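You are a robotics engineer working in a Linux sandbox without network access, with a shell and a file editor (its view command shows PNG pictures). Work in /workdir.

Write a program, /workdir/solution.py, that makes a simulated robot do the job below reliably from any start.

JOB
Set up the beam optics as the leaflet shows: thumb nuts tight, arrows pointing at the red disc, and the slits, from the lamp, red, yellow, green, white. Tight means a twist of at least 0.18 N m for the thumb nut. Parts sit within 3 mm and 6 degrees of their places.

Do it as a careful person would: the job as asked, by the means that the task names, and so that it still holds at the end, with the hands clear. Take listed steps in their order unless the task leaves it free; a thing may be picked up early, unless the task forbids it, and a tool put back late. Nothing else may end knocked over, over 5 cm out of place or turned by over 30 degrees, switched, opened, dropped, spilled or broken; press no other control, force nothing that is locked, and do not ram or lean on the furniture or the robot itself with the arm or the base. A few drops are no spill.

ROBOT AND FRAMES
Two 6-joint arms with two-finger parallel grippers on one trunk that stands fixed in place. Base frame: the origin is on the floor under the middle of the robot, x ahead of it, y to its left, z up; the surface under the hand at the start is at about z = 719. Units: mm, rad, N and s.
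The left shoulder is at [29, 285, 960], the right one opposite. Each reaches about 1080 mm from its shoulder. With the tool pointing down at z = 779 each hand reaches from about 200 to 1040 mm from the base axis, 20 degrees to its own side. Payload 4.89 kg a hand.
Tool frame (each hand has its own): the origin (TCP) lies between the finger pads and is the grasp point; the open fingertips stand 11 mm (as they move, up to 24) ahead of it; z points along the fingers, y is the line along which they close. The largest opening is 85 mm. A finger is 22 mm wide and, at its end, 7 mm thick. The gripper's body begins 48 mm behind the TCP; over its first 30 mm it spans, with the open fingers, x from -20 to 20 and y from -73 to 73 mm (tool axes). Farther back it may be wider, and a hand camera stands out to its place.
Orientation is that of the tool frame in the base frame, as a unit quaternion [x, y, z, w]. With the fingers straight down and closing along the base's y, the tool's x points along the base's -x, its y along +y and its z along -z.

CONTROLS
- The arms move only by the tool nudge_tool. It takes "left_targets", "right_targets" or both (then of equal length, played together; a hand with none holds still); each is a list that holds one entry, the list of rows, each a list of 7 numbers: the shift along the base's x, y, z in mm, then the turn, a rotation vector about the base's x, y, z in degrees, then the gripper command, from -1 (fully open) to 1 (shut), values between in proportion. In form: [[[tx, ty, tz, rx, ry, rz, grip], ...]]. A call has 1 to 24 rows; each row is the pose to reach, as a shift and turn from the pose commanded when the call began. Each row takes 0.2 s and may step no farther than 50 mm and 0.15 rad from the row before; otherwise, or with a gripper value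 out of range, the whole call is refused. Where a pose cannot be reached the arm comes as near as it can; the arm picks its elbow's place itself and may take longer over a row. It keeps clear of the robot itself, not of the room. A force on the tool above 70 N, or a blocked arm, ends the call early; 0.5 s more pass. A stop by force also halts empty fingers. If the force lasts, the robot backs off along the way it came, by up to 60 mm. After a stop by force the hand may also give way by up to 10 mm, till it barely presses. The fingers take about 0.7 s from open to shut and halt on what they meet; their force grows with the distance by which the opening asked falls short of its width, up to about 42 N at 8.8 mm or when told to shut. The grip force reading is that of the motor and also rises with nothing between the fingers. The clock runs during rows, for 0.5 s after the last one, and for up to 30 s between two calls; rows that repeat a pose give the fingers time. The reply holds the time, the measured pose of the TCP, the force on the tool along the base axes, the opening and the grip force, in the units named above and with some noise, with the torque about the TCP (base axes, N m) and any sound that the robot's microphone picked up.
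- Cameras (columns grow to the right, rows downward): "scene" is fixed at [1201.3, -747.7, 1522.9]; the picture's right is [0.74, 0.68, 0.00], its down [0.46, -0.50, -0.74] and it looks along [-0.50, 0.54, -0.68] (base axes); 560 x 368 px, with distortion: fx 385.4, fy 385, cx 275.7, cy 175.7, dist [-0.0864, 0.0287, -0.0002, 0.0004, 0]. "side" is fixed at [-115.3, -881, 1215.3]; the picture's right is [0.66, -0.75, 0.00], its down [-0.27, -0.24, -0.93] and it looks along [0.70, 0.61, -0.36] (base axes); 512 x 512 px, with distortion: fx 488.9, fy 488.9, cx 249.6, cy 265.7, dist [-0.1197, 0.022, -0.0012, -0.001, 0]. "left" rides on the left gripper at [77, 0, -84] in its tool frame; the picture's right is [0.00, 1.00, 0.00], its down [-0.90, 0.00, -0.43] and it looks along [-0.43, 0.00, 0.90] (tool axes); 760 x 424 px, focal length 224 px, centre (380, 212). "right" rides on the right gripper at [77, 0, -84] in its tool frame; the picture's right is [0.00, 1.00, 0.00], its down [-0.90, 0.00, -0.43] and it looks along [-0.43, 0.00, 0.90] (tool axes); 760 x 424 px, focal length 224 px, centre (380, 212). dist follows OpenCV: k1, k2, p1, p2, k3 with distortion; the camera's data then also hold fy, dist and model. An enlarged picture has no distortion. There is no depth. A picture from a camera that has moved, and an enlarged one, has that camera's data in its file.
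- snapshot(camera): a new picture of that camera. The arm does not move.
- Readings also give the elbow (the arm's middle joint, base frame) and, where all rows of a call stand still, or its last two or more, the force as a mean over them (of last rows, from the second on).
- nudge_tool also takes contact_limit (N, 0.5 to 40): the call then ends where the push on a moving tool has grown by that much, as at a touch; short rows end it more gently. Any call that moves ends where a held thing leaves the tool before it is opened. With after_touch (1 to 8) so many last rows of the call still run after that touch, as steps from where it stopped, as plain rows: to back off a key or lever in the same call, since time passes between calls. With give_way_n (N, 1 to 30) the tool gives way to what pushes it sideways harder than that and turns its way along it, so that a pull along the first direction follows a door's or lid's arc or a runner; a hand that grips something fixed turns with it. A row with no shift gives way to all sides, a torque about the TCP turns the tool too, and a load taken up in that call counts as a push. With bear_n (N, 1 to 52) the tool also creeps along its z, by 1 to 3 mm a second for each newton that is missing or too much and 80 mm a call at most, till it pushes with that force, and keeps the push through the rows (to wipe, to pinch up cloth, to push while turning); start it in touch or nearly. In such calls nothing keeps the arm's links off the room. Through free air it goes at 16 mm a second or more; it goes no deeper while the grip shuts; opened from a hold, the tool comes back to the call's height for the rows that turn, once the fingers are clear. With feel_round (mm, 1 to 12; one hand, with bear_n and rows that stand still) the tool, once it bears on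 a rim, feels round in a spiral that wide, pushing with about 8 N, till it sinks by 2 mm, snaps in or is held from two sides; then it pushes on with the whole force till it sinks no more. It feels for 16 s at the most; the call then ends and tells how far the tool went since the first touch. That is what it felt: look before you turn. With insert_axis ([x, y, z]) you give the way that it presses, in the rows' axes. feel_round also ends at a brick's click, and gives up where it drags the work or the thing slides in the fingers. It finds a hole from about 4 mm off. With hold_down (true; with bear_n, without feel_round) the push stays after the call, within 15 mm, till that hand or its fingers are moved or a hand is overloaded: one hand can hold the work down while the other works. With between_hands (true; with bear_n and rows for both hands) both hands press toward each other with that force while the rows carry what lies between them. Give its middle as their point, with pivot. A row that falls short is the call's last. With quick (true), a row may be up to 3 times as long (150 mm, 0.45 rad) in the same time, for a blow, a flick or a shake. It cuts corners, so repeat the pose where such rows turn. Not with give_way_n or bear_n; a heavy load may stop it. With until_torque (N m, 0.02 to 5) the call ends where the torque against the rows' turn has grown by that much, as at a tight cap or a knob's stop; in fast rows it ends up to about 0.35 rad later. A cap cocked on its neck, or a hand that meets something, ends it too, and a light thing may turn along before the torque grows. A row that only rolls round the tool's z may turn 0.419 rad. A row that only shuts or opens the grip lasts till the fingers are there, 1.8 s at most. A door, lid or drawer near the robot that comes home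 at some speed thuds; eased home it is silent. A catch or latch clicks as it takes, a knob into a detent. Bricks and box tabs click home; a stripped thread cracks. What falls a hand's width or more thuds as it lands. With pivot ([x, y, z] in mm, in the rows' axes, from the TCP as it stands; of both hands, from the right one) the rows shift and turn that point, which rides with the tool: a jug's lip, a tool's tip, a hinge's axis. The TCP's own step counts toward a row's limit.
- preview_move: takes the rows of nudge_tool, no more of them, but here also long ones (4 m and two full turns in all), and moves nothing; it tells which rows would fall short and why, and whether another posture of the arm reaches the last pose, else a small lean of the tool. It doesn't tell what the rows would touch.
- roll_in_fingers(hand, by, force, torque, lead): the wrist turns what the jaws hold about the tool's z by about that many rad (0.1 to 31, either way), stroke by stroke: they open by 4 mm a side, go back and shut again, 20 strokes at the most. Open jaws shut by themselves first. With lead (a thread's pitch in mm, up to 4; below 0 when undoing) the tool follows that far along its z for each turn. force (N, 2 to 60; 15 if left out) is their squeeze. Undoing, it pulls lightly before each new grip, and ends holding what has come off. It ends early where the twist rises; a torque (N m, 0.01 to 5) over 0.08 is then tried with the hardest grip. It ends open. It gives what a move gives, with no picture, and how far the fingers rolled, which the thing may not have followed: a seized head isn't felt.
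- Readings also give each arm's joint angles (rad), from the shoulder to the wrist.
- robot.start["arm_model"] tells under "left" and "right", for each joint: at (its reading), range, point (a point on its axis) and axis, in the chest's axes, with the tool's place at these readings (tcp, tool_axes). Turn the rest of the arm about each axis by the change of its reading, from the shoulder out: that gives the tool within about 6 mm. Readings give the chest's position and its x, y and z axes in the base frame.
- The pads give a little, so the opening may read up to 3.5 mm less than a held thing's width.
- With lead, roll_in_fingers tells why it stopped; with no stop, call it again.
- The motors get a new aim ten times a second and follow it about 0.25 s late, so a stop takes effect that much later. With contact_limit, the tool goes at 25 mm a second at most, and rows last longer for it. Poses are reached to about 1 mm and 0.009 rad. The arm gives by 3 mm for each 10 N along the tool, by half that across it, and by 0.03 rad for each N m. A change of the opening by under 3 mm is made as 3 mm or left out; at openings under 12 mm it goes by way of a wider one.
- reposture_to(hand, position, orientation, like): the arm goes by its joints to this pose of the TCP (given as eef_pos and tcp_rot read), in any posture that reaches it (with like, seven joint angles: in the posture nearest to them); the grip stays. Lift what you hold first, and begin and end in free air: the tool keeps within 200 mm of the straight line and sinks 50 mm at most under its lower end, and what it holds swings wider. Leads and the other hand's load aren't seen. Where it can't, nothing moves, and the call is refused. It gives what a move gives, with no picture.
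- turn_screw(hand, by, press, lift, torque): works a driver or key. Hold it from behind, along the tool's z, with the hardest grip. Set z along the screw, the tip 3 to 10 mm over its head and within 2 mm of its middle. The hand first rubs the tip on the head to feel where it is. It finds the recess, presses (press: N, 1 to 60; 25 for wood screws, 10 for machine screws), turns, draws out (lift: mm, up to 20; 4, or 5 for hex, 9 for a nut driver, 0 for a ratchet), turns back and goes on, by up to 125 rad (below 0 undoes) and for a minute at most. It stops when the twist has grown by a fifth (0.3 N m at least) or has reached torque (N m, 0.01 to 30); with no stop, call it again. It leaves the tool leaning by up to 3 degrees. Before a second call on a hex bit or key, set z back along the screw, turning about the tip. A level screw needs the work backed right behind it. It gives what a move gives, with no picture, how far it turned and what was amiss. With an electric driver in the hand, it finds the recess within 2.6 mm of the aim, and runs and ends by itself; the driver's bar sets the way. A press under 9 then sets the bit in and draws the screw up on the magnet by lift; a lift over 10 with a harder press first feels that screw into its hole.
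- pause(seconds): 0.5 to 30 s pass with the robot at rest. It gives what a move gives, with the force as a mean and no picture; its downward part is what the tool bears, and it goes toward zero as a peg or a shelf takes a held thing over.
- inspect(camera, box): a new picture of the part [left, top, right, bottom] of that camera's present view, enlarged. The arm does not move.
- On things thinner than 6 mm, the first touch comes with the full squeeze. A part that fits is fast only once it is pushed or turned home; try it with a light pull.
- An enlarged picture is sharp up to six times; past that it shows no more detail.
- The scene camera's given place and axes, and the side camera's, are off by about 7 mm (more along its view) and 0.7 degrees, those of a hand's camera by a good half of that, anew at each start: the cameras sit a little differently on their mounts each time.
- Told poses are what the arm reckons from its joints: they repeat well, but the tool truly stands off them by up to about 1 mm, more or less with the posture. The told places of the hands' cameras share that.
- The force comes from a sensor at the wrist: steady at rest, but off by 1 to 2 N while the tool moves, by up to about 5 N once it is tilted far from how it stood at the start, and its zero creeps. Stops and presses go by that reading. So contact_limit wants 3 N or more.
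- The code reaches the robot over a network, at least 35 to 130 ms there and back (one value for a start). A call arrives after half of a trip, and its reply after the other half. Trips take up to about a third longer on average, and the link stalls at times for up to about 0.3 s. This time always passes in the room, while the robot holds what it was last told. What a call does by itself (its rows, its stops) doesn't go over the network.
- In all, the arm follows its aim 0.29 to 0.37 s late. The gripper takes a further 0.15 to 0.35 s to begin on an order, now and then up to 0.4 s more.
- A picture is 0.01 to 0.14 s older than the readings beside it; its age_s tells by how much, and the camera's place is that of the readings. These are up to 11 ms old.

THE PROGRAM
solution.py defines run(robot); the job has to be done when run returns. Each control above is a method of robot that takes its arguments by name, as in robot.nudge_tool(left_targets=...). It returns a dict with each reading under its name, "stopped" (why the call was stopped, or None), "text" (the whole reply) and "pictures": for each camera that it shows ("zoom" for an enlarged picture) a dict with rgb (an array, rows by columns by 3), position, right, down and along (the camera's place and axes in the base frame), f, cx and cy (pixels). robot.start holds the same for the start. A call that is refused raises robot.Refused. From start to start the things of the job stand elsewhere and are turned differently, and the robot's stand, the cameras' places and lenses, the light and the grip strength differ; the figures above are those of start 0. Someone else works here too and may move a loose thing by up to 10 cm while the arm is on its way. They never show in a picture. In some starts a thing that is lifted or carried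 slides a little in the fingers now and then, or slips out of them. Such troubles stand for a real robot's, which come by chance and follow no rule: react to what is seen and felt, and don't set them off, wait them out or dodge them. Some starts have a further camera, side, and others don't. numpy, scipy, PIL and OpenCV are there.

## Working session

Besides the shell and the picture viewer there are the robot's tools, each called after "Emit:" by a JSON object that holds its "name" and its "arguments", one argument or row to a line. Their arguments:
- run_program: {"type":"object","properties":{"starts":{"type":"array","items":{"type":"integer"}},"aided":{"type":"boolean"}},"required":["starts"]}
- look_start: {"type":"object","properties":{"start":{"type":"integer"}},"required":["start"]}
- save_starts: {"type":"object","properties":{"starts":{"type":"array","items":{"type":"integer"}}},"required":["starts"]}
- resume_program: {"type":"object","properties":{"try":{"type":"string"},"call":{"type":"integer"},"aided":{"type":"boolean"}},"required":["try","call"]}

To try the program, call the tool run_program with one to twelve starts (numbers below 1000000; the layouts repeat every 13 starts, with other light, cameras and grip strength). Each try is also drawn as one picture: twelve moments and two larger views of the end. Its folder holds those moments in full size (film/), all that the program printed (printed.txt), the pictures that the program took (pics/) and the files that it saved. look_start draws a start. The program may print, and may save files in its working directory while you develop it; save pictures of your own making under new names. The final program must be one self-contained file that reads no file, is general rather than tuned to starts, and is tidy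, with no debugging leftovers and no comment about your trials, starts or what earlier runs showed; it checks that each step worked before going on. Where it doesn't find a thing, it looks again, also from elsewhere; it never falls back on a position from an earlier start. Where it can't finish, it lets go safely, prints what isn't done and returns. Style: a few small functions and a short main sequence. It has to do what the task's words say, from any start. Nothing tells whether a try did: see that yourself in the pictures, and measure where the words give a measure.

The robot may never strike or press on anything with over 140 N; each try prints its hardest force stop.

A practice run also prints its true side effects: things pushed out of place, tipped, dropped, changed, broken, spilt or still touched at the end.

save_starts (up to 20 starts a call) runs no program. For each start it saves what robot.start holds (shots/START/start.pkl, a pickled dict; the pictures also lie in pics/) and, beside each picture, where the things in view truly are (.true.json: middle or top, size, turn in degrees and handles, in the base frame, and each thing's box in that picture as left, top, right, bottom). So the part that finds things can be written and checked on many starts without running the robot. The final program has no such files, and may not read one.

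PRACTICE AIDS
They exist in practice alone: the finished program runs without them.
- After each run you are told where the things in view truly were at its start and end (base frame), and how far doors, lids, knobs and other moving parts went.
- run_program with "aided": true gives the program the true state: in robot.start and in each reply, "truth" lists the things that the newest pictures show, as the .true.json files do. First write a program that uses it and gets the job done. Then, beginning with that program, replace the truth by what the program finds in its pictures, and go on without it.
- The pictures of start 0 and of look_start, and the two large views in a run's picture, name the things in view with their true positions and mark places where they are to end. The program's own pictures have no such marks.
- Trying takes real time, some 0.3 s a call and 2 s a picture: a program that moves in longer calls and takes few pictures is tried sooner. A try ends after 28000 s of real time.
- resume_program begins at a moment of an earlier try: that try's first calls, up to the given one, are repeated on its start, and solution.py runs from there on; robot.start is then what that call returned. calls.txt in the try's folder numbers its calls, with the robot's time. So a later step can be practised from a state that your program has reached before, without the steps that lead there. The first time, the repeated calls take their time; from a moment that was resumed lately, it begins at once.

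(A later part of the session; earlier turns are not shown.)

Emit:
{"name": "run_program", "arguments": {
  "starts": [53,54,55,56,59,60,61,62,64]
}}

```text
start 53: the program ran to its end; ended at 1787 s after 732 calls; force stops 0; side effects: none; picture: runs/018_start53/film.png
truly, at the start (base frame, mm): optics rail middle [871.0, 178.0, 735.0], turned -83.0 degrees; blue slit housing middle [539.0, 391.0, 736.0], turned -126.0 degrees; collimator block middle [619.0, 136.0, 736.0], turned -67.0 degrees; orange slit housing middle [639.0, -14.0, 741.0], turned 111.0 degrees; collimator block middle [807.0, 50.0, 736.0], turned 31.0 degrees; green slit card middle [932.0, -367.0, 718.0], turned 179.0 degrees; red slit card middle [944.0, -283.0, 718.0], turned -150.0 degrees; white slit card middle [638.0, -256.0, 722.0], turned -30.0 degrees; yellow slit card middle [506.0, -228.0, 718.0], turned -28.0 degrees; setting lamp middle [836.0, 645.0, 742.0], turned 60.0 degrees; light sensor middle [790.0, -54.0, 742.0], turned 148.0 degrees; sample table middle [1019.0, -48.0, 724.0], turned 60.0 degrees; test disc middle [972.0, 514.0, 727.0], turned 108.0 degrees; thumb nut middle [704.0, 262.0, 733.0], turned 7.0 degrees; thumb nut middle [736.0, 157.0, 723.0], turned 137.0 degrees; parts board middle [708.0, -106.0, 717.0], turned -95.0 degrees
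truly, at the end (base frame, mm): optics rail middle [870.0, 178.0, 735.0], turned -83.0 degrees; blue slit housing middle [856.0, 296.0, 756.0], turned -84.0 degrees; collimator block middle [890.0, 10.0, 776.0], turned -84.0 degrees; orange slit housing middle [884.0, 60.0, 756.0], turned 97.0 degrees; collimator block middle [851.0, 346.0, 776.0], turned 96.0 degrees; green slit card middle [884.0, 62.0, 778.0], turned -83.0 degrees; red slit card middle [854.0, 319.0, 778.0], turned 96.0 degrees; white slit card middle [887.0, 38.0, 778.0], turned -83.0 degrees; yellow slit card middle [857.0, 294.0, 778.0], turned 97.0 degrees; setting lamp middle [844.0, 402.0, 764.0], turned -84.0 degrees; light sensor middle [897.0, -46.0, 764.0], turned 96.0 degrees; sample table middle [870.0, 178.0, 746.0], turned 65.0 degrees; test disc middle [870.0, 178.0, 759.0], turned 114.0 degrees; thumb nut middle [878.0, 110.0, 753.0], turned 92.0 degrees; thumb nut middle [862.0, 247.0, 753.0], turned -95.0 degrees
The red disc: it has turned too far in the fingers.
The red disc: it has turned too far in the fingers.
The beam optics are set up.

start 54: the program ran to its end; ended at 1548 s after 676 calls; force stops 0; side effects: none; picture: runs/018_start54/film.png
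truly, at the start (base frame, mm): optics rail middle [742.0, -126.0, 735.0], turned -93.0 degrees; blue slit housing middle [664.0, 247.0, 746.0], turned 99.0 degrees; collimator block middle [834.0, 155.0, 737.0], turned 11.0 degrees; orange slit housing middle [596.0, -226.0, 741.0], turned -175.0 degrees; collimator block middle [451.0, -267.0, 737.0], turned -169.0 degrees; green slit card middle [481.0, -644.0, 717.0], turned -117.0 degrees; red slit card middle [487.0, -340.0, 720.0], turned 41.0 degrees; white slit card middle [842.0, -404.0, 717.0], turned -172.0 degrees; yellow slit card middle [489.0, -435.0, 720.0], turned 12.0 degrees; setting lamp middle [772.0, 311.0, 743.0], turned -86.0 degrees; light sensor middle [854.0, -525.0, 743.0], turned 87.0 degrees; sample table middle [932.0, -529.0, 724.0], turned -9.0 degrees; test disc middle [924.0, 294.0, 717.0], turned 45.0 degrees; thumb nut middle [585.0, 53.0, 732.0], turned 25.0 degrees; thumb nut middle [647.0, -349.0, 723.0], turned 177.0 degrees; parts board middle [541.0, 89.0, 716.0], turned -77.0 degrees
truly, at the end (base frame, mm): optics rail middle [742.0, -126.0, 735.0], turned -93.0 degrees; blue slit housing middle [749.0, 0.0, 757.0], turned -94.0 degrees; collimator block middle [731.0, -306.0, 779.0], turned 87.0 degrees; orange slit housing middle [734.0, -253.0, 757.0], turned 87.0 degrees; collimator block middle [752.0, 54.0, 779.0], turned -94.0 degrees; green slit card middle [734.0, -250.0, 781.0], turned -93.0 degrees; red slit card middle [751.0, 24.0, 781.0], turned 86.0 degrees; white slit card middle [732.0, -277.0, 781.0], turned -93.0 degrees; yellow slit card middle [749.0, -3.0, 781.0], turned 86.0 degrees; setting lamp middle [756.0, 115.0, 767.0], turned -93.0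 degrees; light sensor middle [727.0, -367.0, 767.0], turned 87.0 degrees; sample table middle [741.0, -126.0, 747.0], turned 20.0 degrees; test disc middle [741.0, -126.0, 762.0], turned 12.0 degrees; thumb nut middle [737.0, -200.0, 754.0], turned -11.0 degrees; thumb nut middle [746.0, -52.0, 754.0], turned -144.0 degrees; purple slit card middle [650.0, -662.0, 745.0], turned -11.0 degrees
The red slit card: it was no longer there.
The red slit card: it slipped out of the fingers.
The beam optics are set up.

start 55: the program ran to its end; ended at 2470 s after 1067 calls; force stops 0; side effects: none; picture: runs/018_start55/film.png
truly, at the start (base frame, mm): optics rail middle [862.0, -112.0, 743.0], turned -95.0 degrees; blue slit housing middle [701.0, -97.0, 743.0], turned 45.0 degrees; collimator block middle [585.0, -191.0, 744.0], turned -94.0 degrees; orange slit housing middle [756.0, -268.0, 750.0], turned 101.0 degrees; collimator block middle [598.0, -100.0, 744.0], turned -124.0 degrees; green slit card middle [570.0, -560.0, 726.0], turned -29.0 degrees; red slit card middle [495.0, -233.0, 726.0], turned 7.0 degrees; white slit card middle [830.0, -572.0, 726.0], turned 98.0 degrees; yellow slit card middle [840.0, -678.0, 726.0], turned 37.0 degrees; setting lamp middle [886.0, 218.0, 759.0], turned 160.0 degrees; light sensor middle [551.0, -478.0, 750.0], turned -135.0 degrees; sample table middle [971.0, -530.0, 732.0], turned 73.0 degrees; test disc middle [984.0, 166.0, 726.0], turned -35.0 degrees; thumb nut middle [773.0, 10.0, 731.0], turned 165.0 degrees; thumb nut middle [509.0, -368.0, 731.0], turned -126.0 degrees; parts board middle [685.0, 192.0, 725.0], turned -104.0 degrees
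truly, at the end (base frame, mm): optics rail middle [860.0, -112.0, 743.0], turned -95.0 degrees; blue slit housing middle [870.0, 3.0, 763.0], turned -95.0 degrees; collimator block middle [846.0, -276.0, 782.0], turned -95.0 degrees; orange slit housing middle [850.0, -227.0, 763.0], turned 85.0 degrees; collimator block middle [875.0, 51.0, 782.0], turned -95.0 degrees; green slit card middle [481.0, -532.0, 726.0], turned -30.0 degrees; red slit card middle [872.0, 25.0, 784.0], turned 85.0 degrees; white slit card middle [849.0, -249.0, 784.0], turned -95.0 degrees; yellow slit card middle [870.0, 0.0, 784.0], turned 85.0 degrees; setting lamp middle [886.0, 218.0, 759.0], turned 160.0 degrees; light sensor middle [551.0, -478.0, 750.0], turned -135.0 degrees; sample table middle [971.0, -530.0, 732.0], turned 73.0 degrees; test disc middle [984.0, 166.0, 726.0], turned -35.0 degrees; thumb nut middle [855.0, -179.0, 760.0], turned 122.0 degrees; thumb nut middle [866.0, -45.0, 760.0], turned -132.0 degrees; purple slit card middle [707.0, -597.0, 751.0], turned -4.0 degrees
The white slit card: it was not found.
The white slit card: it was not found.
The white slit card: it was not found.
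The white slit card: it was not found.
The white slit card: it was not found.
The white slit card: it was not found.
The white slit card: it was not found.
The white slit card: it was not found.
The white slit card: it was no longer there.
Stopped, as the white slit card could not be fitted. Not done: white slit card, green slit card, lamp, sensor, sample table, red disc.

start 56: the program ran to its end; ended at 1467 s after 597 calls; force stops 0; side effects: none; picture: runs/018_start56/film.png
truly, at the start (base frame, mm): optics rail middle [779.0, -146.0, 736.0], turned -90.0 degrees; blue slit housing middle [618.0, 284.0, 746.0], turned 164.0 degrees; collimator block middle [593.0, -79.0, 737.0], turned -100.0 degrees; orange slit housing middle [486.0, -215.0, 736.0], turned -108.0 degrees; collimator block middle [608.0, -246.0, 721.0], turned 164.0 degrees; green slit card middle [550.0, -545.0, 721.0], turned 1.0 degrees; red slit card middle [503.0, -722.0, 717.0], turned 163.0 degrees; white slit card middle [495.0, -338.0, 717.0], turned 119.0 degrees; yellow slit card middle [398.0, -375.0, 717.0], turned -12.0 degrees; setting lamp middle [682.0, 198.0, 754.0], turned -178.0 degrees; light sensor middle [477.0, -639.0, 743.0], turned -95.0 degrees; sample table middle [963.0, -483.0, 724.0], turned -29.0 degrees; test disc middle [931.0, 151.0, 717.0], turned -14.0 degrees; thumb nut middle [660.0, 81.0, 722.0], turned -21.0 degrees; thumb nut middle [671.0, -216.0, 722.0], turned 171.0 degrees; parts board middle [600.0, -453.0, 715.0], turned -89.0 degrees
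truly, at the end (base frame, mm): optics rail middle [778.0, -145.0, 736.0], turned -90.0 degrees; blue slit housing middle [778.0, -13.0, 758.0], turned -90.0 degrees; collimator block middle [777.0, -332.0, 781.0], turned -91.0 degrees; orange slit housing middle [778.0, -277.0, 758.0], turned 90.0 degrees; collimator block middle [779.0, 42.0, 781.0], turned 90.0 degrees; green slit card middle [777.0, -274.0, 783.0], turned -90.0 degrees; red slit card middle [778.0, 12.0, 783.0], turned -90.0 degrees; white slit card middle [777.0, -302.0, 783.0], turned -91.0 degrees; yellow slit card middle [779.0, -16.0, 783.0], turned 90.0 degrees; setting lamp middle [779.0, 105.0, 768.0], turned -90.0 degrees; light sensor middle [777.0, -396.0, 768.0], turned 90.0 degrees; sample table middle [778.0, -145.0, 747.0], turned 2.0 degrees; test disc middle [777.0, -145.0, 763.0], turned -40.0 degrees; thumb nut middle [778.0, -69.0, 755.0], turned 135.0 degrees; thumb nut middle [778.0, -222.0, 755.0], turned -12.0 degrees; purple slit card middle [686.0, -674.0, 746.0], turned 6.0 degrees
The beam optics are set up.

start 59: the program ran to its end; ended at 1768 s after 750 calls; force stops 0; side effects: none; picture: runs/018_start59/film.png
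truly, at the start (base frame, mm): optics rail middle [839.0, 64.0, 737.0], turned -82.0 degrees; blue slit housing middle [476.0, 316.0, 745.0], turned 51.0 degrees; collimator block middle [561.0, 444.0, 738.0], turned 46.0 degrees; orange slit housing middle [955.0, -434.0, 737.0], turned -82.0 degrees; collimator block middle [761.0, 35.0, 738.0], turned -96.0 degrees; green slit card middle [538.0, -235.0, 721.0], turned 119.0 degrees; red slit card middle [699.0, -510.0, 721.0], turned 3.0 degrees; white slit card middle [755.0, -44.0, 721.0], turned -17.0 degrees; yellow slit card middle [989.0, -177.0, 721.0], turned -116.0 degrees; setting lamp middle [718.0, 560.0, 744.0], turned 32.0 degrees; light sensor middle [641.0, -265.0, 755.0], turned 24.0 degrees; sample table middle [759.0, -345.0, 728.0], turned -43.0 degrees; test disc middle [867.0, 470.0, 726.0], turned 67.0 degrees; thumb nut middle [624.0, 207.0, 736.0], turned 9.0 degrees; thumb nut middle [633.0, -21.0, 727.0], turned 4.0 degrees; purple slit card middle [738.0, -440.0, 746.0], turned -1.0 degrees
truly, at the end (base frame, mm): optics rail middle [838.0, 63.0, 737.0], turned -83.0 degrees; blue slit housing middle [823.0, 178.0, 757.0], turned -83.0 degrees; collimator block middle [817.0, 226.0, 777.0], turned 97.0 degrees; orange slit housing middle [854.0, -52.0, 757.0], turned 97.0 degrees; collimator block middle [860.0, -100.0, 777.0], turned -83.0 degrees; green slit card middle [853.0, -49.0, 778.0], turned -83.0 degrees; red slit card middle [820.0, 199.0, 778.0], turned 98.0 degrees; white slit card middle [856.0, -73.0, 778.0], turned -82.0 degrees; yellow slit card middle [824.0, 175.0, 778.0], turned 97.0 degrees; setting lamp middle [810.0, 281.0, 765.0], turned -82.0 degrees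; light sensor middle [867.0, -154.0, 765.0], turned 97.0 degrees; sample table middle [838.0, 63.0, 747.0], turned 146.0 degrees; test disc middle [838.0, 63.0, 761.0], turned 55.0 degrees; thumb nut middle [830.0, 130.0, 754.0], turned 32.0 degrees; thumb nut middle [847.0, -3.0, 754.0], turned -73.0 degrees
The blue housing: it was no longer there.
The red disc: it has turned too far in the fingers.
The red disc: it has turned too far in the fingers.
The red disc: it has turned too far in the fingers.
The beam optics are set up.

start 60: the program ran to its end; ended at 1667 s after 702 calls; force stops 0; side effects: none; picture: runs/018_start60/film.png
truly, at the start (base frame, mm): optics rail middle [898.0, -108.0, 743.0], turned -90.0 degrees; blue slit housing middle [680.0, -39.0, 743.0], turned -9.0 degrees; collimator block middle [816.0, -174.0, 744.0], turned -52.0 degrees; orange slit housing middle [719.0, -422.0, 753.0], turned -155.0 degrees; collimator block middle [648.0, 77.0, 744.0], turned 17.0 degrees; green slit card middle [694.0, -655.0, 724.0], turned 143.0 degrees; red slit card middle [809.0, -280.0, 728.0], turned -120.0 degrees; white slit card middle [998.0, -612.0, 724.0], turned 171.0 degrees; yellow slit card middle [603.0, -620.0, 724.0], turned 79.0 degrees; setting lamp middle [906.0, 256.0, 761.0], turned 37.0 degrees; light sensor middle [904.0, -509.0, 768.0], turned 31.0 degrees; sample table middle [553.0, -515.0, 731.0], turned 79.0 degrees; test disc middle [935.0, 357.0, 724.0], turned -158.0 degrees; thumb nut middle [784.0, -25.0, 730.0], turned -97.0 degrees; thumb nut middle [674.0, -123.0, 730.0], turned 102.0 degrees; parts board middle [751.0, -391.0, 723.0], turned -89.0 degrees
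truly, at the end (base frame, mm): optics rail middle [898.0, -108.0, 743.0], turned -90.0 degrees; blue slit housing middle [899.0, 20.0, 765.0], turned -90.0 degrees; collimator block middle [899.0, 75.0, 787.0], turned -90.0 degrees; orange slit housing middle [897.0, -237.0, 765.0], turned 90.0 degrees; collimator block middle [896.0, -291.0, 787.0], turned -91.0 degrees; green slit card middle [896.0, -234.0, 789.0], turned 90.0 degrees; red slit card middle [899.0, 45.0, 789.0], turned 90.0 degrees; white slit card middle [897.0, -261.0, 789.0], turned -90.0 degrees; yellow slit card middle [899.0, 18.0, 789.0], turned 90.0 degrees; setting lamp middle [900.0, 138.0, 775.0], turned -90.0 degrees; light sensor middle [896.0, -353.0, 775.0], turned 90.0 degrees; sample table middle [898.0, -108.0, 754.0], turned 107.0 degrees; test disc middle [897.0, -107.0, 769.0], turned 175.0 degrees; thumb nut middle [897.0, -183.0, 762.0], turned -62.0 degrees; thumb nut middle [898.0, -33.0, 762.0], turned -161.0 degrees
The red disc: it was no longer there.
The beam optics are set up.

start 61: the program ran to its end; ended at 1764 s after 764 calls; force stops 0; side effects: none; picture: runs/018_start61/film.png
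truly, at the start (base frame, mm): optics rail middle [865.0, 136.0, 743.0], turned -88.0 degrees; blue slit housing middle [609.0, 379.0, 753.0], turned -42.0 degrees; collimator block middle [732.0, 232.0, 744.0], turned 130.0 degrees; orange slit housing middle [679.0, -259.0, 753.0], turned 110.0 degrees; collimator block middle [677.0, 160.0, 744.0], turned 88.0 degrees; green slit card middle [578.0, -180.0, 726.0], turned 86.0 degrees; red slit card middle [757.0, -462.0, 726.0], turned -167.0 degrees; white slit card middle [601.0, -373.0, 726.0], turned -129.0 degrees; yellow slit card middle [494.0, -200.0, 726.0], turned 22.0 degrees; setting lamp middle [936.0, 598.0, 750.0], turned -153.0 degrees; light sensor middle [791.0, -22.0, 750.0], turned -118.0 degrees; sample table middle [1091.0, -221.0, 732.0], turned -128.0 degrees; test disc middle [1057.0, 408.0, 726.0], turned -108.0 degrees; thumb nut middle [755.0, 313.0, 731.0], turned 72.0 degrees; thumb nut middle [737.0, 129.0, 731.0], turned -55.0 degrees; parts board middle [710.0, -170.0, 725.0], turned -88.0 degrees
truly, at the end (base frame, mm): optics rail middle [866.0, 136.0, 743.0], turned -88.0 degrees; blue slit housing middle [862.0, 253.0, 763.0], turned -88.0 degrees; collimator block middle [871.0, -31.0, 783.0], turned 92.0 degrees; orange slit housing middle [869.0, 19.0, 763.0], turned 92.0 degrees; collimator block middle [861.0, 302.0, 783.0], turned 91.0 degrees; green slit card middle [869.0, 21.0, 785.0], turned -88.0 degrees; red slit card middle [862.0, 275.0, 785.0], turned 92.0 degrees; white slit card middle [870.0, -4.0, 785.0], turned -88.0 degrees; yellow slit card middle [862.0, 250.0, 785.0], turned 92.0 degrees; setting lamp middle [858.0, 357.0, 771.0], turned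 -88.0 degrees; light sensor middle [872.0, -87.0, 771.0], turned 92.0 degrees; sample table middle [866.0, 136.0, 753.0], turned -149.0 degrees; test disc middle [1057.0, 408.0, 726.0], turned -108.0 degrees; thumb nut middle [864.0, 204.0, 760.0], turned -63.0 degrees; thumb nut middle [868.0, 68.0, 760.0], turned -160.0 degrees; parts board middle [611.0, 386.0, 725.0], turned -100.0 degrees
The red disc: no way to grip it was found.
The red disc: no way to grip it was found.
The red disc: no way to grip it was found.
The red disc: no way to grip it was found.
The red disc: no way to grip it was found.
The red disc: no way to grip it was found.
The red disc: no way to grip it was found.
The red disc: no way to grip it was found.
The red disc: no way to grip it was found.
The red disc: no way to grip it was found.
Stopped, as the red disc could not be fitted. Not done: red disc.

start 62: the program ran to its end; ended at 2559 s after 1112 calls; force stops 0; side effects: none; picture: runs/018_start62/film.png
truly, at the start (base frame, mm): optics rail middle [886.0, 104.0, 744.0], turned -87.0 degrees; blue slit housing middle [503.0, 286.0, 745.0], turned 110.0 degrees; collimator block middle [853.0, 429.0, 755.0], turned 71.0 degrees; orange slit housing middle [650.0, 110.0, 745.0], turned -142.0 degrees; collimator block middle [696.0, -264.0, 756.0], turned -18.0 degrees; green slit card middle [823.0, -454.0, 726.0], turned -160.0 degrees; red slit card middle [762.0, -321.0, 726.0], turned -79.0 degrees; white slit card middle [524.0, -327.0, 726.0], turned 115.0 degrees; yellow slit card middle [1035.0, -203.0, 726.0], turned -12.0 degrees; setting lamp middle [770.0, 571.0, 752.0], turned -121.0 degrees; light sensor middle [822.0, -128.0, 743.0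], turned 165.0 degrees; sample table middle [963.0, -364.0, 733.0], turned 176.0 degrees; test disc middle [1029.0, 443.0, 726.0], turned 130.0 degrees; thumb nut middle [603.0, 484.0, 741.0], turned -43.0 degrees; thumb nut middle [777.0, -115.0, 731.0], turned -79.0 degrees; parts board middle [673.0, -153.0, 725.0], turned -71.0 degrees
truly, at the end (base frame, mm): optics rail middle [886.0, 104.0, 744.0], turned -87.0 degrees; blue slit housing middle [879.0, 230.0, 766.0], turned -87.0 degrees; collimator block middle [896.0, -76.0, 788.0], turned 94.0 degrees; orange slit housing middle [893.0, -22.0, 766.0], turned 93.0 degrees; collimator block middle [876.0, 284.0, 788.0], turned 93.0 degrees; green slit card middle [898.0, 9.0, 774.0], turned 93.0 degrees; red slit card middle [878.0, 255.0, 790.0], turned 93.0 degrees; white slit card middle [895.0, -47.0, 790.0], turned 93.0 degrees; yellow slit card middle [879.0, 228.0, 790.0], turned 93.0 degrees; setting lamp middle [770.0, 571.0, 752.0], turned -121.0 degrees; light sensor middle [822.0, -128.0, 743.0], turned 165.0 degrees; sample table middle [963.0, -364.0, 733.0], turned 176.0 degrees; test disc middle [1029.0, 443.0, 726.0], turned 130.0 degrees; thumb nut middle [890.0, 30.0, 763.0], turned 101.0 degrees; thumb nut middle [882.0, 178.0, 763.0], turned 153.0 degrees; parts board middle [649.0, 417.0, 725.0], turned -84.0 degrees
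The green slit card: it was not found.
The green slit card: it was not found.
The green slit card: it was not found.
The green slit card: it was not found.
The green slit card: it was not found.
The green slit card: it was not found.
The green slit card: it was not found.
The green slit card: it was not found.
The green slit card: it was not found.
Stopped, as the green slit card could not be fitted. Not done: green slit card, lamp, sensor, sample table, red disc.

start 64: the program ran to its end; ended at 1794 s after 732 calls; force stops 0; side effects: none; picture: runs/018_start64/film.png
truly, at the start (base frame, mm): optics rail middle [875.0, 104.0, 738.0], turned -85.0 degrees; blue slit housing middle [594.0, 454.0, 749.0], turned -128.0 degrees; collimator block middle [621.0, 113.0, 740.0], turned -15.0 degrees; orange slit housing middle [698.0, -344.0, 749.0], turned 3.0 degrees; collimator block middle [803.0, -53.0, 740.0], turned -33.0 degrees; green slit card middle [879.0, -342.0, 719.0], turned 10.0 degrees; red slit card middle [975.0, -397.0, 719.0], turned 27.0 degrees; white slit card middle [624.0, -479.0, 719.0], turned -168.0 degrees; yellow slit card middle [574.0, -409.0, 719.0], turned 45.0 degrees; setting lamp middle [853.0, 457.0, 757.0], turned 72.0 degrees; light sensor middle [695.0, -207.0, 757.0], turned 166.0 degrees; sample table middle [1083.0, -304.0, 726.0], turned -64.0 degrees; test disc middle [811.0, 564.0, 719.0], turned -80.0 degrees; thumb nut middle [781.0, 170.0, 725.0], turned 103.0 degrees; thumb nut middle [632.0, -5.0, 725.0], turned -45.0 degrees; parts board middle [651.0, 391.0, 718.0], turned -76.0 degrees
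truly, at the end (base frame, mm): optics rail middle [875.0, 104.0, 738.0], turned -85.0 degrees; blue slit housing middle [863.0, 236.0, 761.0], turned -85.0 degrees; collimator block middle [893.0, -83.0, 784.0], turned -85.0 degrees; orange slit housing middle [887.0, -27.0, 761.0], turned 95.0 degrees; collimator block middle [858.0, 292.0, 784.0], turned -84.0 degrees; green slit card middle [887.0, -24.0, 786.0], turned -85.0 degrees; red slit card middle [861.0, 262.0, 786.0], turned 95.0 degrees; white slit card middle [890.0, -52.0, 786.0], turned 95.0 degrees; yellow slit card middle [863.0, 234.0, 786.0], turned 95.0 degrees; setting lamp middle [851.0, 356.0, 771.0], turned -84.0 degrees; light sensor middle [898.0, -146.0, 771.0], turned 95.0 degrees; sample table middle [875.0, 105.0, 750.0], turned -57.0 degrees; test disc middle [875.0, 105.0, 765.0], turned -105.0 degrees; thumb nut middle [868.0, 181.0, 758.0], turned 7.0 degrees; thumb nut middle [882.0, 27.0, 758.0], turned -141.0 degrees
The orange housing: it slipped out of the fingers.
The yellow slit card: it slipped out of the fingers.
The white slit card: it slipped out of the fingers.
The beam optics are set up.
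```

```bash
cd /workdir; python dev/brief.py 018 | grep -vE '^[a-z ]+ [0-9]+:( \|)?( (direct [a-z0-9]+|[LR]s?[0-9]+\([0-9/]+\)|v-?[0-9]+|ok|FEEL \[[-0-9. ]+ -?[012]\.[0-9]?\])( \|)?)+$' | cut -c1-900
```

```text
== 018_start53

nut blue 293: L42(1/0) | v8 | ok | stroke left 180 lean 0 | T0.26 | tight after 2340 [0.9 -1.4 0.] | ok
nut orange housing 549: L42(1/0) | v14 | FEEL [0. 0.5 6.] | ok | stroke left 180 lean 0 | T0.27 | tight after 2340 [0.5 0.3 0.] | ok
red disc 1577: direct 241 | L241(14/30) | !! The red disc: it has turned too far in the fingers. | direct 300 | L300(9/30) | !! The red disc: it has turned too far in the fingers. | direct inf | Ls365(15/30) | L57(1/0) | v-0 | ok | !! The beam optics are set up. | real 2237 cpu 292
== 018_start54

blue housing 142: L15(0/0) | in hand 0.87 [0.4 0.1 -0.3] [0.2 0. -0.] host [85, 146, [0.1, 0.1, -0.0], -0.0] | v1 | ok
nut blue 295: R40(1/0) | v6 | seated? [-0.1 0.2 5.6] 0.4 [1578, 1728, [-0.3, 0.1, 0.1], -0.0] | stroke right 180 lean 0 | T0.26 | tight after 1620 [0.3 -0.3 0.] | ok
nut orange housing 501: R40(1/0) | v6 | seated? [0. -0.1 5.3] 0.9 [1995, 2109, [0.2, -0.1, 0.1], -0.1] | stroke right 180 lean 0 | T0.3 | tight after 1620 [0.4 -0.2 0.] | ok
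red 834: direct inf | take right STAGE cost 229 w 31 lean 6/0 like 0.00 [-1.2 1.3 -0.] | !! The red slit card: it was no longer there. | examine 0.00 d32 [489. -342. 720.] tilt 96 | sweep red slit card 0.79 d33 [462. -268. 717.] tilt 90 | direct inf | Rs250(16/15) | lost stopped in row 4 (right hand): the held thing left the tool; the commanded pose is now the measured one 21.1 20.83393389914043 | !! The red slit card: it slipped out of the fingers. | direct inf | Rs252(1/0) | R121(31/60) | v1 | ok
white 1187: R117(30/60) | in hand 0.68 SLID [-1.2 -3.7 1.2] [-3.8 0.3 -0.] host [79, 79, [-0.2, -0.2, 0.0], 0.0] | v2 | ok
red disc 1483: L59(1/0) | v-0 | ok | !! The beam optics are set up. | real 2114 cpu 340
== 018_start55
sweep spare card 0.54 d1 [707. -602. 750.] tilt 11
nut blue 310: R49(2/0) | v7 | ok | stroke right 180 lean 0 | T0.25 | tight after 2520 [-1.6 1.3 0.] | ok
nut orange housing 582: R47(0/0) | v7 | ok | stroke right 180 lean 0 | T0.26 | tight after 2520 [0.5 1.5 0.] | ok
white 1111: R143(61/30) | v14 | examine 0.49 d40 [815. -211. 738.] tilt 90 | examine 0.40 d41 [815. -162. 733.] tilt 88 | sweep white slit card 0.47 d42 [730. -393. 762.] tilt 114 | sweep spare card 0.62 d42 [707. -598. 752.] tilt 3 | sweep white slit card 0.41 d42 [629. 28. 774.] tilt 16 | !! The white slit card: it was not found. | sweep spare card 0.61 d42 [707. -599. 752.] tilt 5 | sweep white slit card 0.50 d42 [728. -409. 745.] tilt 108 | examine 0.41 d42 [728. -409. 746.] tilt 107 | !! The white slit card: it was not found. | examine 0.48 d43 [745. -417. 742.] tilt 169 | examine 0.48 d44 [745. -417. 744.] tilt 169 | sweep white slit card 0.61 d45 [647. -619. 766.] tilt 7 | examine 0.48 d45 [701. -624. 736.] tilt 97 | examine 0.47 d46 [687. -624. 746.] tilt 175 | sweep spare card 0.61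 d47 [707. -599. 752.] tilt 6 | sweep white slit card 0.39 d47 [723. 152. 750.] tilt 17 | !! The wh
== 018_start56
sweep sensor 0.54 d1 [477. -640. 744.] tilt 0 | sweep spare card 0.59 d1 [686. -674. 746.] tilt 3
nut blue 320: R36(1/0) | v6 | seated? [0.3 -0.9 5.9] 0.7 [1340, 1527, [-0.3, -0.4, 0.0], -0.0] | stroke right 180 lean 0 | T0.35 | tight after 1800 [0.3 -0.5 0.] | ok
nut orange housing 540: R35(1/0) | in hand 0.76 SLID [-0.2 0.4 -10.2] [-0. -0. -0.] host [403, 428, [0.4, -1.0, 0.1], 0.1] | v19 | FEEL [-0.1 0.1 8.1] | seated? [0.7 0. 5.6] 0.6 [2026, 2163, [-0.1, -0.0, 0.1], -0.0] | stroke right 180 lean 0 | T0.35 | tight after 1800 [0.4 0.2 0.] | ok
red disc 1394: L93(14/15) | v0 | ok | !! The beam optics are set up. | real 1893 cpu 240
== 018_start59
sweep lamp 0.61 d1 [718. 559. 745.] tilt 0 | sweep spare card 0.60 d1 [739. -440. 745.] tilt 4 | sweep thumb nut of the orange housing 0.52 d1 [633. -21. 727.] tilt 90
blue housing 153: take left cost 17 w 41 lean 7/0 like 0.00 [-1.7 3.5 0.] | !! The blue housing: it was no longer there. | L20(0/0) | v1 | ok
nut blue 341: L46(1/0) | v6 | ok | stroke left 180 lean 0 | T0.3 | tight after 2340 [-0.5 -0.3 0.] | ok
nut orange housing 599: L127(45/45) | v6 | ok | stroke right 180 lean 0 | T0.25 | tight after 2520 [-0.3 1.9 0.] | ok
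green 1324: take left cost 140 w 28 lean 30/60 like 0.81 [-2.4 0.8 -0.] | v1 | ok
red disc 1591: L63(15/0) | !! The red disc: it has turned too far in the fingers. | L65(16/0) | !! The red disc: it has turned too far in the fingers. | L64(15/0) | !! The red disc: it has turned too far in the fingers. | L63(16/0) | v-0 | ok | !! The beam optics are set up. | real 2207 cpu 292
== 018_start60

blue housing 151: L29(15/15) | in hand 0.80 [0.3 0.1 0.4] [-0.1 -0. -0.1] host [213, 384, [-0.4, -0.1, -0.0], 0.1] | in hand 0.81 [-0.2 0.1 -0.2] [0.1 -0. 0.] host [190, 343, [0.1, -0.0, -0.0], 0.0] | v1 | ok
nut blue 308: R48(14/15) | v7 | ok | stroke right 135 lean 15 | T0.33 | tight after 2025 [0.3 0.3 0.] | ok
nut orange housing 557: R38(2/0) | v6 | ok | stroke right 180 lean 0 | T0.35 | tight after 1980 [-0.8 -0.8 0.] | ok
white 1117: direct inf | Rs249(15/15) | take right cost 126 w 32 lean 45/45 like 0.83 [2.4 1.3 0.] | in hand 0.72 SLID [0.1 1.3 4.7] [-0.7 0. -0.] host [182, 195, [-0.1, 0.3, -0.0], -0.1] | v1 | ok
green 1242: direct 246 | take right cost 246 w 32 lean 30/60 like 0.84 [2. -1.6 0.] | v4 | ok
sensor 1386: R16(0/0) | v0 | seated? [0.1 0.2 -0.4] 0.4 [1964, 2471, [-2.2, 0.3, 0.0], 0.3]
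sample table 1448: R32(1/0) | in hand 0.89 [0.3 0.2 1.] [0. 0.3 0.] host [495, 592, [2.2, -1.4, 0.0], -0.0] | v0 | ok
red disc 1504: direct inf | take left STAGE cost 161 w 52 lean 1/0 like 0.00 [-0.3 -0.3 0.] | !! The red disc: it was no longer there. | examine 0.00 d67 [935. 357. 723.] tilt 2 | sweep red disc 0.92 d68 [971. 430. 725.] tilt 1 | direct inf | Ls165(1/0) | R59(1/0) | v0 | ok | !! The beam optics are set up. | real 2161 cpu 295
== 018_start61

nut blue 287: L42(1/0) | v15 | FEEL [-0.1 -0.6 6.7] | ok | stroke left 180 lean 0 | T0.26 | tight after 2520 [0. -0.2 0.] | ok
nut orange housing 560: L43(1/0) | v7 | ok | stroke left 180 lean 0 | T0.05 | T0.28 | tight after 2520 [0.8 1.2 0.] | ok
red disc 1521: direct inf | !! The red disc: no way to grip it was found. | direct inf | !! The red disc: no way to grip it was found. | direct inf | !! The red disc: no way to grip it was found. | direct inf | !! The red disc: no way to grip it was found. | direct inf | !! The red disc: no way to grip it was found. | direct inf | !! The red disc: no way to grip it was found. | direct inf | !! The red disc: no way to grip it was found. | direct inf | !! The red disc: no way to grip it was found. | direct inf | !! The red disc: no way to grip it was found. | direct inf | !! The red disc: no way to grip it was found. | !! Stopped, as the red disc could not be fitted. Not done: red disc. | real 2234 cpu 299
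== 018_start62

blue housing 165: L16(0/0) | in hand 0.89 SLID [0.1 0.2 -5.1] [0.7 0.1 -0.] host [52, 53, [0.2, 0.0, -0.0], -0.0] | v2 | ok
nut blue 328: take left cost 51 w 26 lean 14/15 like 0.82 [0.1 2.5 -0.] | v8 | ok | stroke left 180 lean 0 | T0.37 | tight after 2160 [0.1 0.4 0.] | ok
nut orange housing 573: L50(14/15) | in hand 0.75 [0.2 -0. 0.3] [-0. -0. 0.] host [347, 382, [0.3, 2.2, -0.0], -0.0] | v7 | ok | stroke left 150 lean 15 | T0.32 | tight after 2250 [0.2 -0.1 0.] | ok
collimator blue 833: L32(15/15) | in hand 0.68 SLID [0.1 0.3 -4.1] [-0.1 1.2 -0.] host [289, 301, [-0.4, -2.0, 0.1], -0.1] | v-1 | ok
collimator orange housing 903: L47(15/15) | v1 | seated? [-0. -0.2 -0.3] 0.2 [1053, 1126, [-0.4, -2.3, 0.1], -0.0]
green 1292: R173(46/45) | in hand 0.77 SLID [0.3 -4.5 -10.4] [-6.6 -0.4 0.] host [130, 136, [-0.4, -0.0, -0.0], -0.1] | v18 | examine 0.36 d47 [913. 7. 738.] tilt 89 | sweep green slit card 0.00 d48 | sweep green slit card 0.00 d48 | !! The green slit card: it was not found. | sweep green slit card 0.00 d48 | !! The green slit card: it was not found. | sweep green slit card 0.00 d48 | !! The green slit card: it was not found. | sweep green slit card 0.00 d48 | !! The green slit card: it was not found. | sweep green slit card 0.00 d48 | !! The green slit card: it was not found. | sweep green slit card 0.00 d48 | !! The green slit card: it was not found. | sweep green slit card 0.00 d48 | !! The green slit card: it was not found. | sweep green slit card 0.00 d48 | !! The green slit card: it was not found. | sweep green slit card 0.00 d48 | !! The green slit card: it was not found. | !! Sto
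== 018_start64

orange housing 243: R21(9/0) | lost stopped in row 5 (right hand): the held thing left the tool; the commanded pose is now the measured one 37.2 37.21062306844914 | !! The orange housing: it slipped out of the fingers. | examine 0.00 d6 [730. -293. 751.] tilt 8 | sweep orange housing 0.86 d7 [698. -373. 744.] tilt 20 | R30(21/0) | in hand 0.89 SLID [0.2 -1.7 -7.2] [-2.1 -0.2 0.] host [123, 150, [-0.4, -0.1, 0.0], 0.1] | v1 | ok
nut blue 369: L36(1/0) | v7 | ok | stroke left 180 lean 0 | T0.33 | tight after 2160 [-0.5 0.1 0.] | ok
nut orange housing 614: L43(1/0) | v7 | ok | stroke left 180 lean 0 | T0.42 | tight after 2160 [0.4 -0.3 0.] | ok
yellow 1121: direct inf | Rs230(1/0) | L124(45/45) | lost stopped in row 20 (left hand): the held thing left the tool; the commanded pose is now the measured one 22.0 22.189061183033502 | !! The yellow slit card: it slipped out of the fingers. | examine 0.00 d38 [771. 167. 743.] tilt 33 | sweep yellow slit card 0.74 d39 [675. 369. 725.] tilt 77 | L125(60/30) | v-0 | ok
white 1303: R168(61/30) | lost stopped in row 4 (right hand): the held thing left the tool; the commanded pose is now the measured one 22.4 22.189061183033502 | !! The white slit card: it slipped out of the fingers. | direct 219 | R219(61/30) | v2 | ok
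sample table 1675: R71(31/30) | in hand 0.68 SLID [-1.2 -0.4 -12.4] [0.1 -0.1 0.] host [499, 592, [0.3, 0.2, 0.2], 0.1] | v-0 | ok
red disc 1742: L58(1/0) | v-0 | ok | !! The beam optics are set up. | real 2198 cpu 308
```

```bash
cd /workdir; ls; wc -l dev/p*.py; cat dev/build.sh; ls runs 2>/dev/null | tail -20
```

```text
__pycache__
data
dev
dev_bak1
pics
runs
shots
showtruth.py
solution.py
start0
  262 dev/p1_geom.py
  374 dev/p2_vision.py
  159 dev/p3_arm.py
  137 dev/p4_bench.py
  169 dev/p5_find.py
  135 dev/p6_plan.py
  171 dev/p7_skills.py
   47 dev/p8_main.py
 1454 total
#!/bin/bash
# build.sh [extra files]: concatenates the parts into solution.py
cd /workdir; cat dev/p[0-9]_*.py "$@" > solution.py; python -m py_compile solution.py && wc -l solution.py
013_start0
014_start0
015_start0
016_start44
016_start45
016_start46
016_start50
017_start44
017_start45
017_start46
017_start50
018_start53
018_start54
018_start55
018_start56
018_start59
018_start60
018_start61
018_start62
018_start64
```

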